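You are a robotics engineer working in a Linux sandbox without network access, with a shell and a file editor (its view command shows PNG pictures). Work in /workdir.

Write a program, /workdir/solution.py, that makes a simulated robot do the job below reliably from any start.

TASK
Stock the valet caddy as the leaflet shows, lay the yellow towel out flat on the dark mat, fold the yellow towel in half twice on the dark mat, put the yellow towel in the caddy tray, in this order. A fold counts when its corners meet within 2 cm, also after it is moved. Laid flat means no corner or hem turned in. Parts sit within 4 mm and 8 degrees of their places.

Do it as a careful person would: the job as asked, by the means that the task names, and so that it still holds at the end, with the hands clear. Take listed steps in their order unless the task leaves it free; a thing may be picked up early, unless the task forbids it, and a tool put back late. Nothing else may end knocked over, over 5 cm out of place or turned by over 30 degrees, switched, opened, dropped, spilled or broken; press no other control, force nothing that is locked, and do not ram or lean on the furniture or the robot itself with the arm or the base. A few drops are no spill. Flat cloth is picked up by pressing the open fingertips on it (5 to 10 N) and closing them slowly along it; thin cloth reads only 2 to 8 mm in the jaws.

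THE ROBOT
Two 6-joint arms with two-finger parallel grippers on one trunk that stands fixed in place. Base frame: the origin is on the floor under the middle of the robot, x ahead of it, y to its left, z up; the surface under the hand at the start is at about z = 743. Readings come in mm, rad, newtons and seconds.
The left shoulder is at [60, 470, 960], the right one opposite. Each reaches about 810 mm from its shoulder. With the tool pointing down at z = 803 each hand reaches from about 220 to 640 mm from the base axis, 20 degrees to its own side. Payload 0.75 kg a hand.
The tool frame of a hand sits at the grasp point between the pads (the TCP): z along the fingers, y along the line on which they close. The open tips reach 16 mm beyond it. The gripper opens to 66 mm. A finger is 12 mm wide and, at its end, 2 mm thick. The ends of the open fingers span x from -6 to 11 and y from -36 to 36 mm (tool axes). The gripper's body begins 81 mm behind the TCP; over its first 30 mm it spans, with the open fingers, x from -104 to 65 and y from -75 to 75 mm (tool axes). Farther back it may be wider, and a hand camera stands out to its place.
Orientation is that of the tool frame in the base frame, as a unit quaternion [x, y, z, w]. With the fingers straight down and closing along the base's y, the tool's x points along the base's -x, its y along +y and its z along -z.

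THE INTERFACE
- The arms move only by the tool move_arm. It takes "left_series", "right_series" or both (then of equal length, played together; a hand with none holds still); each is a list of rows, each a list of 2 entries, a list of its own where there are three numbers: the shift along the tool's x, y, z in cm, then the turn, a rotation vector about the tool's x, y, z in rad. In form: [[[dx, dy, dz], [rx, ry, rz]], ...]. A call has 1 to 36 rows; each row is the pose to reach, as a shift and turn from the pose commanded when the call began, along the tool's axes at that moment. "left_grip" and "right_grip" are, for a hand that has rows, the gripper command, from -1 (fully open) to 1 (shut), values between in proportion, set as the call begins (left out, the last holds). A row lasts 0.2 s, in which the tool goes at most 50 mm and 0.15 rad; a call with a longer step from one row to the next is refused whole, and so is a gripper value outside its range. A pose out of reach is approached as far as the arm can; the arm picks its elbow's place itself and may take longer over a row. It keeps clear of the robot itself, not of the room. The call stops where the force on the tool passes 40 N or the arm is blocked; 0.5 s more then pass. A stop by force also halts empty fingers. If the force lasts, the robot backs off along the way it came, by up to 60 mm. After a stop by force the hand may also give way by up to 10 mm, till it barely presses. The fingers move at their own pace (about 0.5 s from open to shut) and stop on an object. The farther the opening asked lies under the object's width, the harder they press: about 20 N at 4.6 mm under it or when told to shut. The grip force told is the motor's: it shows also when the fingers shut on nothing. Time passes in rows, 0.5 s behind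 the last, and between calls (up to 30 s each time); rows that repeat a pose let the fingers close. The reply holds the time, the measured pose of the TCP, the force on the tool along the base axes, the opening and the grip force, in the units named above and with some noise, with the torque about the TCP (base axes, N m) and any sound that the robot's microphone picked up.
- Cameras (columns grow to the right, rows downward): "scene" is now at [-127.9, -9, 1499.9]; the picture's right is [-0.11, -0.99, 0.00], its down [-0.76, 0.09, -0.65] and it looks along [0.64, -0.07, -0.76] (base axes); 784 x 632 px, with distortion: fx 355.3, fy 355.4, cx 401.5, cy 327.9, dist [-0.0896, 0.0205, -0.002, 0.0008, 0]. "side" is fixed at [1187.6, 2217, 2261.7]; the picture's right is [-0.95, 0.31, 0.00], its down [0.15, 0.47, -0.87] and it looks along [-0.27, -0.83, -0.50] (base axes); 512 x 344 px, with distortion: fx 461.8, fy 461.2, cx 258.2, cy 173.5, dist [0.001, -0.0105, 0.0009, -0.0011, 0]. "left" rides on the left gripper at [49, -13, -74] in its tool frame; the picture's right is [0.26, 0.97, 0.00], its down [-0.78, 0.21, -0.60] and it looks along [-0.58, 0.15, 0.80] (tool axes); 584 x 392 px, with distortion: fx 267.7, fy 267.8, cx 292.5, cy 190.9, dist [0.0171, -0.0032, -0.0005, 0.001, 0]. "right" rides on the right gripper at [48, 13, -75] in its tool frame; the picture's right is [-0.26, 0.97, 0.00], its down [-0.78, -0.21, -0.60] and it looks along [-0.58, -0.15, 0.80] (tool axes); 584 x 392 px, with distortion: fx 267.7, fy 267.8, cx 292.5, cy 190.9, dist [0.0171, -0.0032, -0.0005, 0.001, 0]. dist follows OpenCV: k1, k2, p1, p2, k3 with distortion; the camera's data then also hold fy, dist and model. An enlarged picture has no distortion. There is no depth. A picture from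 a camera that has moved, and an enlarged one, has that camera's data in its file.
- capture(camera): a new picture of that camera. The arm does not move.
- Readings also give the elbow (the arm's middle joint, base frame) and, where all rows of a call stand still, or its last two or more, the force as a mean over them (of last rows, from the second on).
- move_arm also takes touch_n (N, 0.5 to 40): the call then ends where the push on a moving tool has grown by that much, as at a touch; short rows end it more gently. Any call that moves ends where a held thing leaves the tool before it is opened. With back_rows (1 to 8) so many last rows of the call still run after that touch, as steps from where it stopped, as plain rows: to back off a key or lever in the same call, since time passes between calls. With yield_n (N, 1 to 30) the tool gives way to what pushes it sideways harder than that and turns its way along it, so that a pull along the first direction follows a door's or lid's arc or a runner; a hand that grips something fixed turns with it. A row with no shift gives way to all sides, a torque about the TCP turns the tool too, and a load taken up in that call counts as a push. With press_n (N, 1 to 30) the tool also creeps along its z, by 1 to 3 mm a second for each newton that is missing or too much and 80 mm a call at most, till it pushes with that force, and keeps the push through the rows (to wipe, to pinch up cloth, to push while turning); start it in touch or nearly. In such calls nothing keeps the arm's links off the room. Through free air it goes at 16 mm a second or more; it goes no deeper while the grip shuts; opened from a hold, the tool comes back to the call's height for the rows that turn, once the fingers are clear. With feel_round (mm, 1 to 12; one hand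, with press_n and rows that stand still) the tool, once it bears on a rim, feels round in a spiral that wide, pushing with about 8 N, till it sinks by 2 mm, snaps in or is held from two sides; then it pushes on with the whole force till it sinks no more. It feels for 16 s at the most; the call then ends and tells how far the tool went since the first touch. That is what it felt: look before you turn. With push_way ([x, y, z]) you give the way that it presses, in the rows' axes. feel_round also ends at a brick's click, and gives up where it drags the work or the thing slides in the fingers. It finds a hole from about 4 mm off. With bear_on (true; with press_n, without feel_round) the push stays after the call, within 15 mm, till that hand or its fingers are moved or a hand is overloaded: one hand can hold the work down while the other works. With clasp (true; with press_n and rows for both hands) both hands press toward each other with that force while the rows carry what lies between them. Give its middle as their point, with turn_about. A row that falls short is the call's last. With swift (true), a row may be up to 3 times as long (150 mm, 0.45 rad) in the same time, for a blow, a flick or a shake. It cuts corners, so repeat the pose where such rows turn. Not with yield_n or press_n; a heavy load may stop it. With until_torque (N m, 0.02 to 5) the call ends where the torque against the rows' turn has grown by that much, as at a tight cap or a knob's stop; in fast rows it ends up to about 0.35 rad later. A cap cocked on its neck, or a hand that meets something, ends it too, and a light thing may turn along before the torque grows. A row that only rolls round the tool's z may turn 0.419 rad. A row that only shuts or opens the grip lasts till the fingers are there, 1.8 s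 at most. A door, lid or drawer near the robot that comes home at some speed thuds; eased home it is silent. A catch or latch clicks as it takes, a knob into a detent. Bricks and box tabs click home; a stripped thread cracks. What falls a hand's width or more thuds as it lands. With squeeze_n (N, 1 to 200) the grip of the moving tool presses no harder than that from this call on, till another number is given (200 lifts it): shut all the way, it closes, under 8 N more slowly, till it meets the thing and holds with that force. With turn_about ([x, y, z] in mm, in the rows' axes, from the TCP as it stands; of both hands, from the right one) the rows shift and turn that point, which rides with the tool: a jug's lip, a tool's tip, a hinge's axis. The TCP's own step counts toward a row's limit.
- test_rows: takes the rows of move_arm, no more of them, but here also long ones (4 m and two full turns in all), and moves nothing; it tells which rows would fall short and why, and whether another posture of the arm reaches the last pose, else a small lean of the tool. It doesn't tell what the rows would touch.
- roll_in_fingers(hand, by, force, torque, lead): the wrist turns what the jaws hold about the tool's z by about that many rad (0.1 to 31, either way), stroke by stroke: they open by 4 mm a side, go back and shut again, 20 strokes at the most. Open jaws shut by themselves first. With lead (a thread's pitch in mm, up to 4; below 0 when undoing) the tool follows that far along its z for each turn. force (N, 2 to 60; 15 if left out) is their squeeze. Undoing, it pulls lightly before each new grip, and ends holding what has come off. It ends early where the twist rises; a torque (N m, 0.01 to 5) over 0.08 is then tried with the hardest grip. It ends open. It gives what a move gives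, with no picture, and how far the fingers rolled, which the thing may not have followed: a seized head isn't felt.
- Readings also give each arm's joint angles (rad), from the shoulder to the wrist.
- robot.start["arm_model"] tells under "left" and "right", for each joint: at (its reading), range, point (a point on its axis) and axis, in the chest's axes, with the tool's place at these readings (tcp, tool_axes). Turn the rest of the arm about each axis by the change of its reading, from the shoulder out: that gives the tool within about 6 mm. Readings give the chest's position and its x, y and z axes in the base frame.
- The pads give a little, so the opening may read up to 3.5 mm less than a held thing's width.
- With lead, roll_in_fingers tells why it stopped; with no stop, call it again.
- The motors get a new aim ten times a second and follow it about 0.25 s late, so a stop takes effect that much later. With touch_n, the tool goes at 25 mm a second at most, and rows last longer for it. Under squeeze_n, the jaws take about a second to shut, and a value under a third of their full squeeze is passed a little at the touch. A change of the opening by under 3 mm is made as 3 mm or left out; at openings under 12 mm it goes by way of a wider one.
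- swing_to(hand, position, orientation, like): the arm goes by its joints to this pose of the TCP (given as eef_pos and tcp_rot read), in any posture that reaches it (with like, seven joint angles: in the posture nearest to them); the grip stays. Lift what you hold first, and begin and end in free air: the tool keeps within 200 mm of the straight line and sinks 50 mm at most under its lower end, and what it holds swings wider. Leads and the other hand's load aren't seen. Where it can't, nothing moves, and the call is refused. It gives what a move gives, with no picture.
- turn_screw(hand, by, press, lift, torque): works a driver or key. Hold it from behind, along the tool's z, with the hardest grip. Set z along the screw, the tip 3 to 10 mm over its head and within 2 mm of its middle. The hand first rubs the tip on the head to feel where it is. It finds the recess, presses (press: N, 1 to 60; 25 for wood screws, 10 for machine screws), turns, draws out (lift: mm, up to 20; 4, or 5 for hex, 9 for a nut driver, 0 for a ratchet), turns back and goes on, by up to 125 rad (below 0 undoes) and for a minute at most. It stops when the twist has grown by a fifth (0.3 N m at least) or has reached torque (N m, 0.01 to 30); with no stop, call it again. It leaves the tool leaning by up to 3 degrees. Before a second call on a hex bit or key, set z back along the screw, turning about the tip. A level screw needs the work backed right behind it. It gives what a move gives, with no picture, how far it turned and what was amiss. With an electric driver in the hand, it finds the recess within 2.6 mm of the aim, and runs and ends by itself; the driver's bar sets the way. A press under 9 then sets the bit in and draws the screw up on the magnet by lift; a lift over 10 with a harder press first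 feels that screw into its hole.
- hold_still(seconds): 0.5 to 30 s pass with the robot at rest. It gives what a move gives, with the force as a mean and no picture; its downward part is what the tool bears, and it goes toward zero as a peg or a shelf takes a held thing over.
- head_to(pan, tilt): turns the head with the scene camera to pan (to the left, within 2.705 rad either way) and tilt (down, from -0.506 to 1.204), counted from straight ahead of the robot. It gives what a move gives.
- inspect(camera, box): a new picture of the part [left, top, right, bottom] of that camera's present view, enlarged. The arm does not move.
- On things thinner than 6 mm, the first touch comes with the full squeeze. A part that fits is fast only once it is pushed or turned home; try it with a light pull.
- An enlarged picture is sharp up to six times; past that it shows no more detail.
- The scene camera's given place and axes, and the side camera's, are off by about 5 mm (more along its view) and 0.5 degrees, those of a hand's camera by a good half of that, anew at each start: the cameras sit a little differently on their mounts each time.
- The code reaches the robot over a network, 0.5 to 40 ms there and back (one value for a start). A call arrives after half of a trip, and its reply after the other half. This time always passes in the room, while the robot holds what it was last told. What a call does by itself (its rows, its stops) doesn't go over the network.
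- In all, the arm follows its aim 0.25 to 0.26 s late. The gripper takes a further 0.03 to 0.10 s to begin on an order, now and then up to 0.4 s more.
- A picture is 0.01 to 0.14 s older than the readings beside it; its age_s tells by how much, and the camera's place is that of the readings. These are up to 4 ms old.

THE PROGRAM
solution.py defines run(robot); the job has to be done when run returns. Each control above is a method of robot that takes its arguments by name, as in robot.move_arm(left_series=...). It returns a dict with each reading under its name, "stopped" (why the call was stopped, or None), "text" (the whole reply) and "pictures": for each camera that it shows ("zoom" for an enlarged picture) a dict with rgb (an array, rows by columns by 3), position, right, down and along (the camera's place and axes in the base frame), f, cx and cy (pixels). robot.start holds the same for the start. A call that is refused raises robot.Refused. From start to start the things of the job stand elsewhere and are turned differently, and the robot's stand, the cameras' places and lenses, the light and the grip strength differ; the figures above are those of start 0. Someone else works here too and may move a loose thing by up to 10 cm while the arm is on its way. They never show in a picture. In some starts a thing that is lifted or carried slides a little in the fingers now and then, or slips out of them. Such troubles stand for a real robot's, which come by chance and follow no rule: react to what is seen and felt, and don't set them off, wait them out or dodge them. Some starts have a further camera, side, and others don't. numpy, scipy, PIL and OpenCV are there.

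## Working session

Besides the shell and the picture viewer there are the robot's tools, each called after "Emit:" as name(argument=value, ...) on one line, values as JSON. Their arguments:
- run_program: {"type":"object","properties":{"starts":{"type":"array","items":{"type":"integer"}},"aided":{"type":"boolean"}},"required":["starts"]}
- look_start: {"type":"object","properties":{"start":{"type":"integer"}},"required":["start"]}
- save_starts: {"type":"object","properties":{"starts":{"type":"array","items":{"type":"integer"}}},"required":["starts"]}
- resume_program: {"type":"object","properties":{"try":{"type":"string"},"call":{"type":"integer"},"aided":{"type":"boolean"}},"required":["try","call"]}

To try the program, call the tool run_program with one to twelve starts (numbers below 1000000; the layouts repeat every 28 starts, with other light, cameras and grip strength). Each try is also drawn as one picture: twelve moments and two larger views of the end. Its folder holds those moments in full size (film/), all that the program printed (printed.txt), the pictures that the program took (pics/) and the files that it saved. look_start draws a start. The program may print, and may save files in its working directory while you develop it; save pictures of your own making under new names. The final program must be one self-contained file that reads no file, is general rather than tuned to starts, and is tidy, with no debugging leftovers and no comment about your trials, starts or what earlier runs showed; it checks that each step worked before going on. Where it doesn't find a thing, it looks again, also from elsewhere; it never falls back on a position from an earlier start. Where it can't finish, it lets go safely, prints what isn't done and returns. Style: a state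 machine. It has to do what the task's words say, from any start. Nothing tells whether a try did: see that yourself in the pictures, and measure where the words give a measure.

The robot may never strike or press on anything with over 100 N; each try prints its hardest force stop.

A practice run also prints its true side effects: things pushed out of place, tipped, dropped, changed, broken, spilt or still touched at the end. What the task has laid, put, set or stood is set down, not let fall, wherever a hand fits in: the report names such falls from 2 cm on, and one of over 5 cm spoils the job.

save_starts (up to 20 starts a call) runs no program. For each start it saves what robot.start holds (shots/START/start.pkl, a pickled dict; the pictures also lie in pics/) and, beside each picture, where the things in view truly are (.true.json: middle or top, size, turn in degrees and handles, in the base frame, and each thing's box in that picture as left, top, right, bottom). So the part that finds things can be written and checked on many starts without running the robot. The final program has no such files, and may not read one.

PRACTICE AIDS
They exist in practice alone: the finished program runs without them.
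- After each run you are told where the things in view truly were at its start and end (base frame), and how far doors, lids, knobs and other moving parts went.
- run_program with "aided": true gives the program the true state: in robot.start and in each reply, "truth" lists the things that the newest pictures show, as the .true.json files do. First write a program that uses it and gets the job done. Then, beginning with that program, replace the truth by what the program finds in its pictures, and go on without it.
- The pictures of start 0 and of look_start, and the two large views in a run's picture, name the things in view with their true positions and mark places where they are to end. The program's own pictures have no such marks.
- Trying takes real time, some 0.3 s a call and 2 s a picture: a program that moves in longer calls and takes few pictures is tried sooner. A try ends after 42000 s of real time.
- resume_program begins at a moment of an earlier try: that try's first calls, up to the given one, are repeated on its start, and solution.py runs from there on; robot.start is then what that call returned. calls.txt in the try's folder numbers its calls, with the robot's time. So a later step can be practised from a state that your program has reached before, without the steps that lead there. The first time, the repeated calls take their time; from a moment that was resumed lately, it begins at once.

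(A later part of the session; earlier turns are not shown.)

```bash
cd /workdir/dev; cat vo.py; cat hooks.py; cat ../exp/full.py; cat b.sh; ls ../runs | tail -30
```

```text
"""vo.py cols size STATE RUN... : top views of the scans after a state (first time only unless ALL=1)"""
from vout import *
import glob,re
cols,sz=map(int,sys.argv[1:3]); st=sys.argv[3]; ims=[];lab=[]
for n in sys.argv[4:]:
  for r in sorted(glob.glob(f'/workdir/runs/{int(n):03d}_start*')):
    ks=None; last=None
    for l in open(r+'/log.txt'):
        if '] == ' in l and 'FIND_TOWEL' not in l: last=l.split('== ')[1].strip()
        if 'TROUBLE' in l: last=None
        if 'TOWEL scan' in l and last==st:
            c=int(l[1:].split()[0]); ks=ks or kept(r,'scan'); k=[k for k in ks if k['n']<=c][-1]
            T=dict(k['truth']); T['yellow towel']=dict(T['yellow towel'],own_corners=eval(re.search(r'\[\[.*?\]\]',l)[0]))
            im,o=draw(k['obj'],k['around'],T,440,marks=False); ims.append(im); lab.append(f"{r.split('/')[-1]} n{c} {l.split('open')[1].split()[0]}")
            if not os.environ.get('ALL'): break
grid(ims,cols,'/workdir/view/a.png',size=(sz,sz),labels=lab)
# ---- development hooks
import pickle as _pickle, time as _time, os as _os, traceback as _tb
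class Dev:
    cur=None; first=0
    def __init__(s,robot):
        s._r=robot; s.start=robot.start; s.Refused=robot.Refused; s.n=0; s.t=robot.start.get('time',0); s.t0=_time.time()
        s.f=open('log.txt','w'); s.T={}; s.calls=open('calls.pkl','wb'); Dev.cur=s; s._note('start',{},robot.start); s.k=0; s.pics=[]
        _os.makedirs('dbg',exist_ok=True)
    def _note(s,name,kw,r):
        for t in r.get('truth') or []: s.T[t['name']]=t
        s.t=r.get('time',s.t)
        _pickle.dump((s.n,name,kw,{k:v for k,v in r.items() if k!='pictures'}),s.calls); s.calls.flush()
    def __getattr__(s,name):
        def call(**kw):
            s.n+=1; r=getattr(s._r,name)(**kw); s._note(name,kw,r)
            extra=[l for l in r['text'].split('\n') if any(w in l for w in ('stopped','reach','sound','heard','left the','slip','thud','click')) and 'as much as was asked' not in l]
            if extra and name!='test_rows': trace('   !',name,' | '.join(extra)[:260])
            return r
        return call
def _fmt(a):
    if isinstance(a,np.ndarray): return str(np.round(a.astype(float),1 if np.abs(a).max(initial=0)>5 else 2).tolist()).replace(' ','')
    if isinstance(a,(float,np.floating)): return '%.2f'%a
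    if isinstance(a,(list,tuple)): return '['+','.join(_fmt(x) for x in a)+']'
    return str(a)
def trace(*a):
    s=Dev.cur; print(f'[{s.n+Dev.first} {s.t:.0f}s {_time.time()-s.t0:.0f}r]',*[_fmt(x) for x in a],file=s.f,flush=True)
def keep(tag,obj=None,**kw):
    """saves views (as png + pickle) or other objects"""
    s=Dev.cur; s.k+=1; base=f'dbg/{s.k:03d}_{tag}'
    def pack(o):
        if isinstance(o,View):
            d=dict(o.__dict__); d['rgb']=cv2.imencode('.png',o.rgb)[1]; d['free']=cv2.imencode('.png',o.free.astype(np.uint8))[1]
            return ('View',{k:v for k,v in d.items() if k in('rgb','free','origin','axes','lens','distortion','size','joints','eye')})
        if isinstance(o,(Frame,Place)): return (type(o).__name__,dict(o.__dict__))
        if isinstance(o,Arm): return o.name
        if isinstance(o,(list,tuple)): return [pack(x) for x in o]
        if isinstance(o,dict): return {pack(k):pack(x) for k,x in o.items()}
        return o
    _pickle.dump(dict(obj=pack(obj),truth=dict(s.T),n=s.n,**pack(kw)),open(base+'.pkl','wb'))
def refresh_truth():
    s=Dev.cur; s.capture(camera='scene'); return s.T
def snap(tag,c,h):
    """scene zoom for my own eyes"""
    s=Dev.cur; v=View(s.start['pictures']['scene']) if 'scene' in s.start['pictures'] else getattr(s,'_sv',None) if '_sv' in s.__dict__ else None
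    if v is None: v=s._sv=View(s.capture(camera='scene')['pictures']['scene'])
    P=np.array([[c[0]+a*h[0],c[1]+b*h[1],c[2]+e*h[2]] for a in (-1,1) for b in (-1,1) for e in (-1,1)])
    uv=v.project(P); lo=np.maximum(uv.min(0),0); hi=np.minimum(uv.max(0),[783,631])
    z=View(s.inspect(camera='scene',box=[int(lo[0]),int(lo[1]),int(hi[0]),int(hi[1])])['pictures']['zoom']); keep(tag,z); return z
def guarded(fn):
    def run(robot):
        d=Dev(robot)
        try: fn(d)
        except Exception: trace('CRASH',_tb.format_exc()[-900:]); print('CRASH',_tb.format_exc()[-200:])
        trace('end')
    return run
def report(part):
    if not Dev.cur.T: return
    T=refresh_truth(); t=T['valet caddy']; F=Frame(np.array(t['centre'][:2]),math.radians(t['yaw']))
    trace('RESULT',part.colour,F.local(T[part.name]['centre']),T[part.name]['centre'][2],T[part.name]['tilt'],t['centre'])
def towel(tag=''):
    T=refresh_truth(); t=T['yellow towel']; c=np.array(t['own_corners'])
    trace('TOWEL',tag,c,'open',t['lies_open'],'top',t['top_z'],{k:v for k,v in t.items() if k not in('name','centre','corners','top_z','own_corners','lies_open','box')})
    return c
def save_job(job,name='job'):
    rig=job.rig
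    d=dict(start={k:v for k,v in Dev.cur.start.items() if k!='pictures'},arms=[dict(offsets=a.offsets,mount=a.mount,lag=a.lag,gains=a.gains) for a in rig.arms],
           mat=(job.mat.origin,job.mat.yaw),caddy=(job.caddy.origin,job.caddy.yaw) if job.caddy else None,n=Dev.cur.n,first=Dev.first)
    _pickle.dump(d,open(name+'.pkl','wb')); trace('SAVED',name)
def scene(mat,tag,z=800.,h=(260,330,80)): return snap(tag,at(mat.origin+[0,40],z),h)
def jaws(rig,arm,tag='jaws'):
    if not Dev.jaws: return
    u,w=(292+(35 if arm.name=='left' else -35)*0,150)
    z=rig._true_view(arm,Dev.cur.inspect(camera=arm.name,box=[u-110,w-100,u+110,w+120])['pictures']['zoom']); keep(tag,z)
Dev.jaws=True
def fold_dist(c):
    d=length(c[:,None]-c[None]); return np.round(d[np.triu_indices(4,1)])
def closeup(rig,arm,p,tag='close',half=45):
    try:
        pl=arm.viewpoints(p,260,HOVER_Z-20)[0]; rig.travel(arm,pl,height=HOVER_Z,opening=FULL_OPENING,pause=2)
    except (Trouble,IndexError) as t: trace('no closeup',t); return
    v=rig.look(arm); P=np.array(p)+half*np.array([[1,1,0],[1,-1,0],[-1,1,0],[-1,-1,0],[0,0,.6]]); keep(tag,rig.enlarge(arm,v,P),p=p)
def sweep_truth(outwards):
    T=refresh_truth()
    if not T: return ''
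    d=Dev.before[:,:2]-Dev.before[:,:2].mean(0); L=np.array(T['yellow towel']['own_corners'])[[int((d@w).argmax()) for w in ([1,-1],[-1,-1],[-1,1],[1,1])]]
    tip=Dev.rig.right.place.tip
    return ' '.join('L%d(%s,z%d)'%(i+1,','.join('%d'%round(v) for v in outwards@(p-tip)[:2]),round(p[2]-MAT_Z)) for i,p in enumerate(L) if length(p-tip)<150)
_rig_init=Rig.__init__
def _rig_new(s,r): _rig_init(s,r); Dev.rig=s
Rig.__init__=_rig_new
LAY={0: (0, [484, -532], 0.47), 1: (0, [439, -522], 0.7), 2: (0, [498, -536], -0.02), 3: (0, [388, -419], -1.68), 4: (0, [420, -564], -0.82), 5: (0, [531, -583], -0.54), 6: (0, [467, -399], -1.2), 7: (0, [491, -479], -1.45), 8: (0, [418, -484], 0.28), 9: (0, [474, -373], -0.98), 10: (0, [502, -479], -2.95), 11: (0, [420, -424], 0.03), 12: (0, [402, -473], -0.68), 13: (0, [350, -482], 0.1), 14: (0, [414, -460], -1.27), 15: (0, [440, -464], 1.19), 16: (0, [397, -395], 0.12), 17: (0, [453, -480], -1.75), 18: (0, [405, -509], 0.28), 19: (0, [394, -407], 1.54), 20: (0, [442, -457], -1.68), 21: (0, [417, -451], -1.52), 22: (0, [368, -381], 1.68), 23: (0, [476, -385], 0.35), 24: (0, [471, -518], -1.26), 25: (0, [513, -365], -0.21), 26: (0, [473, -358], 2.88), 27: (0, [501, -549], 0.45)}
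def LAYOUT(job): return min(LAY, key=lambda n: length(job.caddy.origin - LAY[n][1]) + 100 * abs(wrap(job.caddy.yaw - LAY[n][2])))
def VARIANT(job): return LAYOUT(job)
BUDGET = 4200
def watch(job, state):
    if _time.time() - Dev.cur.t0 > BUDGET - {State.DRAW_OUT:900,State.SPREAD:500,State.FOLD_ONCE:300,State.FOLD_AGAIN:300}.get(state,0) and state < State.STOW: raise Over
    trace('==', state.name)
    if job.caddy: save_job(job)
def blame(t): trace('TROUBLE' if isinstance(t, Trouble) else 'CRASH', t if isinstance(t, Trouble) else _tb.format_exc()[-700:].replace('\n', ' '))
_ct = Job.check_tray
def check_tray(job):
    _ct(job); trace('== DONE'); snap('done', at(job.left_at, 760.), (130, 130, 20)); return State.FIND_TOWEL
Job.check_tray = check_tray
_run = run
def main(robot):
    Dev.jaws = False
    with suppress(Over): _run(robot)
run=guarded(main)
#!/bin/bash
# b.sh exp1 exp2 ... : concatenates experiments and builds
cd /workdir; rm -f /tmp/exp.py; for f in "$@"; do cat exp/$f.py >> /tmp/exp.py; done; python3 dev/build.py /tmp/exp.py
128_start292
129_start336
129_start337
129_start339
129_start340
129_start342
129_start345
129_start346
129_start349
129_start352
129_start355
129_start358
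129_start361
130_start292
131_start292
132_start292
133_start292
134_start292
135_start366
135_start367
135_start368
135_start369
135_start371
135_start372
135_start374
135_start375
135_start378
135_start383
135_start386
135_start389
```

```bash
cd /workdir/dev; time ALL=1 python3 vo.py 6 300 OPEN_OUT 129
```

```text
real	0m13.652s
user	0m13.179s
sys	0m1.196s
```

View /workdir/view/a.png

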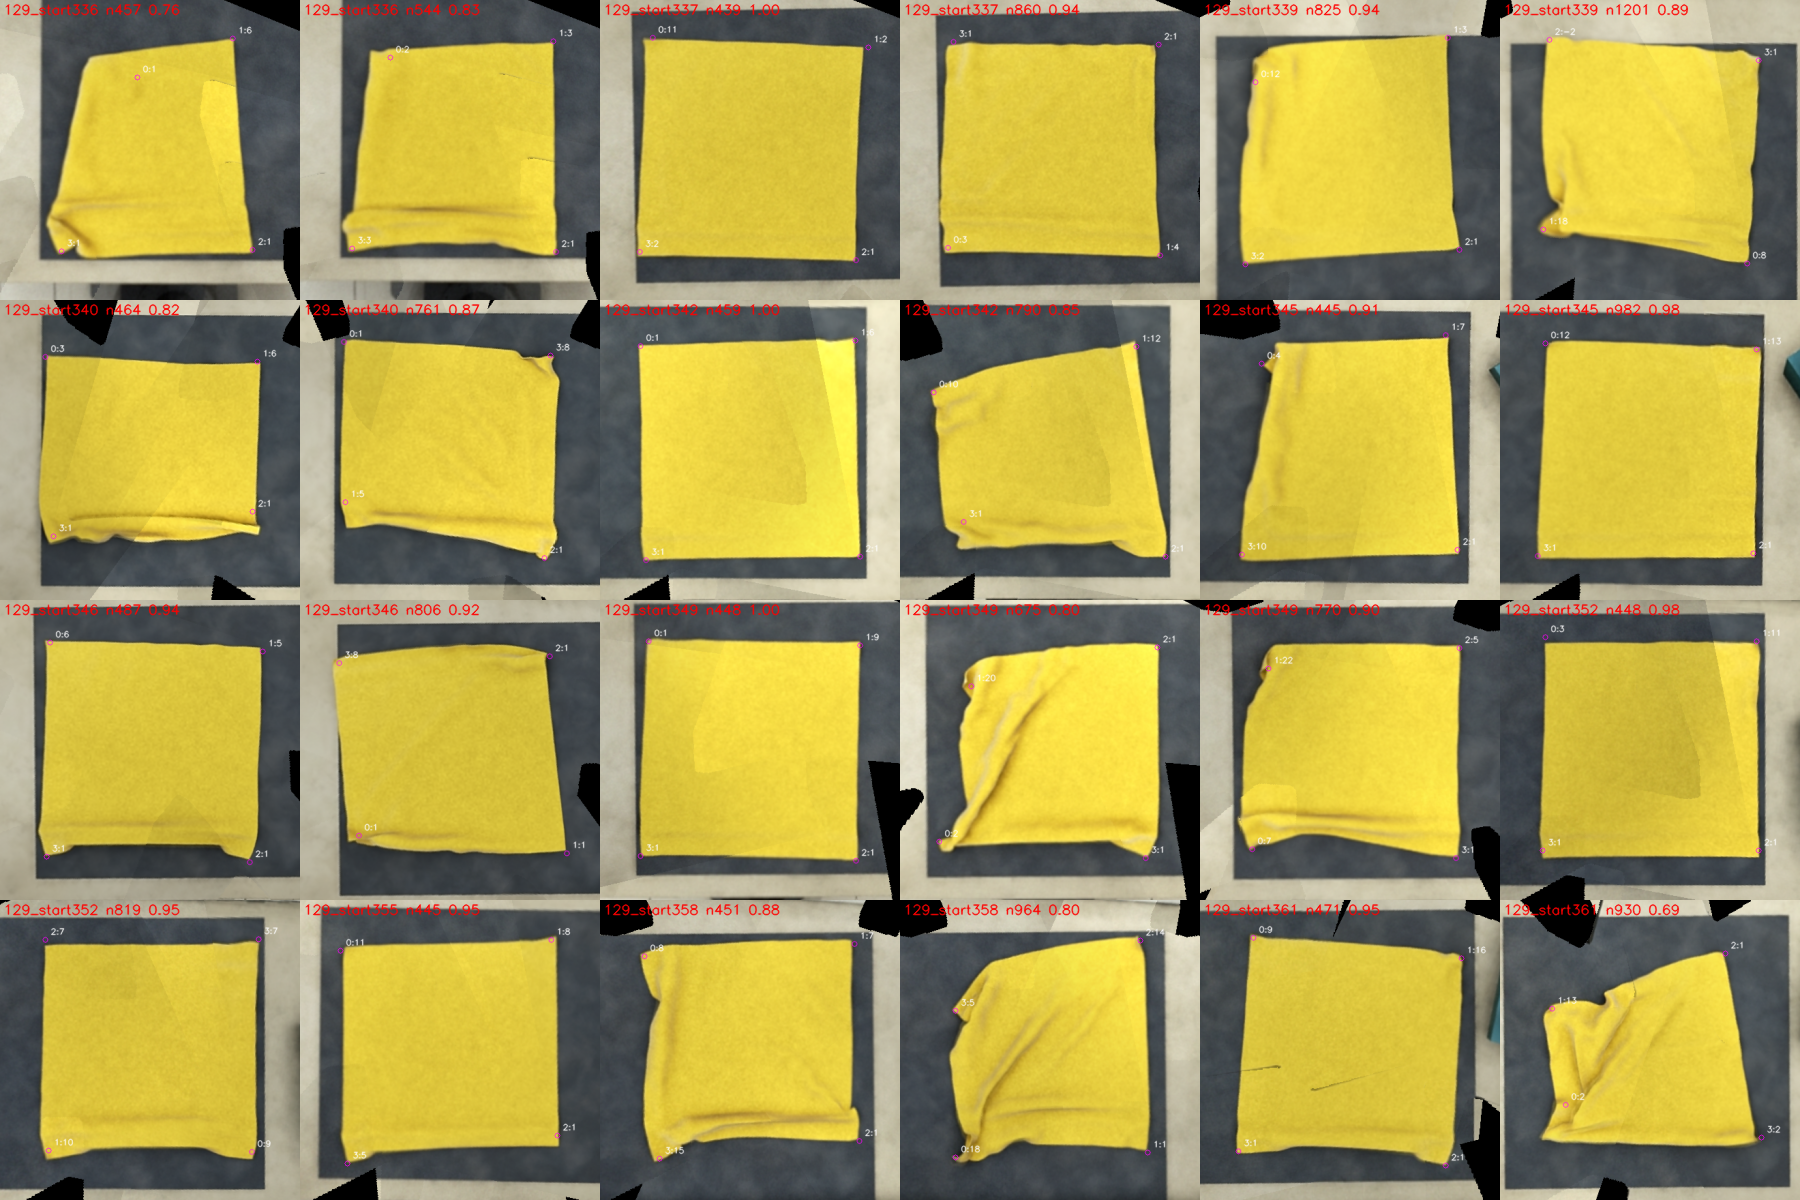

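```bash
cd /workdir; sed -n 1,60p src/80_stock.py; cat dev/t2.py; cat dev/dry2.py | head -80
```

```text
# ---------------------------------------------------------------- the job

class State(IntEnum):
    CALIBRATE = auto()
    READ_LEAFLET = auto()
    FIND_CADDY = auto()
    FIND_PARTS = auto()
    NEXT_PART = auto()
    HAND_OVER = auto()
    SEAT_PART = auto()
    CHECK_STOCK = auto()
    FIND_TOWEL = auto()
    DRAW_OUT = auto()
    DOUBLE = auto()
    TAKE_SECOND = auto()
    OPEN_OUT = auto()
    SPREAD = auto()
    TURN_BACK = auto()
    FOLD_ONCE = auto()
    MATCH_ONCE = auto()
    FOLD_AGAIN = auto()
    MATCH_AGAIN = auto()
    STOW = auto()
    CHECK_TRAY = auto()
    DONE = auto()


class Stocking:
    """The states that find the bench's things and stock the caddy."""

    def __init__(self, robot):
        self.rig = Rig(robot)
        self.first_views = [View(picture) for name, picture in robot.start["pictures"].items() if name != "side"]
        self.failures = Counter()
        self.mat = self.caddy = self.layout = self.part = None
        self.feet = {}          # where the parts stand that are not yet in the caddy
        self.seated = []

    def standing(self, but=None):
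        loose = [(part.shape, foot) for part, foot in self.feet.items() if part is not but]
        return loose + [(part.shape, self.seat_of(part)) for part in self.seated]

    def seat_of(self, part):
        return at(self.caddy.world(self.layout[part]), HOLE_Z)

    def level_at(self, xy):
        return MAT_Z if np.all(np.abs(self.mat.local(xy)) < MAT_HALF) else BENCH_Z

    def looks(self, arm, targets, distance, turn=0):
        """Views down on some points; each further turn takes them from another side."""
        views = []
        for target in targets:
            places = arm.viewpoints(target, distance, HOVER_Z + 40)
            if places:
                self.rig.travel(arm, places[turn % len(places)], height=HOVER_Z + 40,
                                opening=FULL_OPENING, pause=2)
                views.append(self.rig.look(arm))
        return views

    def calibrate(self):
from vout import *
import glob,re
for n in (129,135):
  for r in sorted(glob.glob(f'/workdir/runs/{n}_start*')):
    last=None
    for l in open(r+'/log.txt'):
        if '] == ' in l and 'FIND_TOWEL' not in l: last=l.split('== ')[1].strip()
        if 'TOWEL scan' in l and last=='OPEN_OUT':
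            c=int(l[1:].split()[0]); k=[k for k in kept(r,'scan') if k['n']<=c][-1]; o=Outline(k['obj'],k['around'],300); C=np.array(eval(re.search(r'\[\[.*?\]\]',l)[0]))
            t=o.tips(); i=length(t[:,None]-C[:,:2]).argmin(1)
            print(r[-3:],'L N R F',np.round(length(np.roll(t,-1,0)-t)),'true',np.round(length(np.roll(C[i],-1,0)-C[i])),'off',np.round(length(t-C[i,:2])),'area %.2f'%(o.area/SIDE**2)); break
"""dry2.py [-v] [-f] layouts.. : kinematic dry run of the towel states (-f: from the flat towel on)"""
from mock import *
import lib,traceback
g=vars(lib); nop=lambda *a,**k:None
class Dev: pass
g.update(Dev=Dev,sweep_truth=nop,towel=lambda *a:np.zeros((4,3)),scene=nop,jaws=nop,snap=nop,closeup=nop,fold_dist=lambda *a:np.zeros(6),refresh_truth=nop,trace=lambda *a:print(*a) if '-v' in sys.argv else print('q',a[1],round(a[2]),end=' ') if a[0]=='LAID' else print('B',end=' ') if a[0]=='VARIANT slack' else None,has_cloth=lambda *a:True)
def rect(c,w,h,a=0.): return Frame(np.array(c,float),a).world(np.array([[1,1],[-1,1],[-1,-1],[1,-1]])*[w/2,h/2])
_mc=lib.match_edges
def mc(rig,arm,place,ways,*a,**k):
    base=rig.polys[0]; look=rig.look; first=[]
    def lk(arm):
        first.append(arm.place.tip[:2]); rig.polys=[base,base+first[-1]-first[0]+np.array([11,-7])[:len(ways)]@ways]; return look(arm)
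    rig.look=lk
    try: return _mc(rig,arm,place,ways,*a,**k)
    finally: rig.look=look; rig.polys=[base]
g['match_edges']=mc; g['VARIANT']=lambda j:1
def dry(n):
    off=np.array(eval(os.environ.get('OFF','0,0')),float)
    job=make(n); rig=job.rig; L,R=rig.arms; job.locate_caddy=lambda *a:rig.rest(R)
    te=job.take_end
    def take():
        o=te(); q=job.towel.quad(); rig.polys=[rect([max(428,job.mat.origin[0]-42)+25-80,q[:,1].mean()],160,163)]
        return o
    job.take_end=take
    st=State.FIND_TOWEL; c=job.mat.world([110,370]); rig.polys=[c+np.array([[-160,0],[-60,-100],[80,-70],[80,70],[-60,100]])]; seq=[]; leans={}
    spot=job.on_mat_near(EASY_REACH); spot2=spot.clip([0,-25],[413,25])
    if '-f' in sys.argv: rig.polys=[rect(spot2+off,320,320)]; job.left_at=spot2; job.towel=1; job.spreads=2
    try:
        while st is not State.DONE and len(seq)<34:
            rig.state=st.name; rig.taut=314-2*26+4; rig.maxlean=0
            if st is State.DOUBLE: h=L.place.tip[:2]; rig.polys=[h+np.array([[0,0],[-90,-290],[0,-390],[90,-290]])]; rig.taut=330
            if st is State.TAKE_SECOND: h=L.place.tip[:2]; rig.polys=[h+np.array([[0,0],[-195,-195],[0,-390]])]
            if st is State.OPEN_OUT: rig.polys=[rect(spot+off,300,320)]
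            if st is State.SPREAD: rig.polys=[rect(spot2+off-[5,0],297,320)]
            if st is State.TURN_BACK: rig.polys=[rect(spot+off,320,320)]
            if st is State.MATCH_ONCE: rig.polys=[rect(job.left_at+[5,-11]+off/2,320,163)]
            if st is State.CHECK_TRAY: rig.polys=[rect(job.caddy.world(TRAY_MIDDLE),160,160,job.caddy.yaw)]
            seq.append(st.name); was=st; st=getattr(job,st.name.lower())()

            if was.name in('FOLD_ONCE','FOLD_AGAIN'): leans[was.name[5]]=round(float(rig.maxlean),2)
        print(n,LAYOUTS[n][0],'ok',len(seq),spot,leans)
    except Exception as e:
        tb=traceback.extract_tb(sys.exc_info()[2]); print(n,LAYOUTS[n][0],seq[-1],repr(e)[:150],[(f.name,f.lineno) for f in tb[1:5]])
    for k,v in rig.worst.items():
        if v[0]<{'floor':10,'hands':5,'deck':5,'parts':12}[k[0]]: print('    ',k,v)
    sys.stdout.flush(); return job
if __name__=='__main__':
    for n in [int(a) for a in sys.argv[1:] if a.isdigit()]: dry(n)
```

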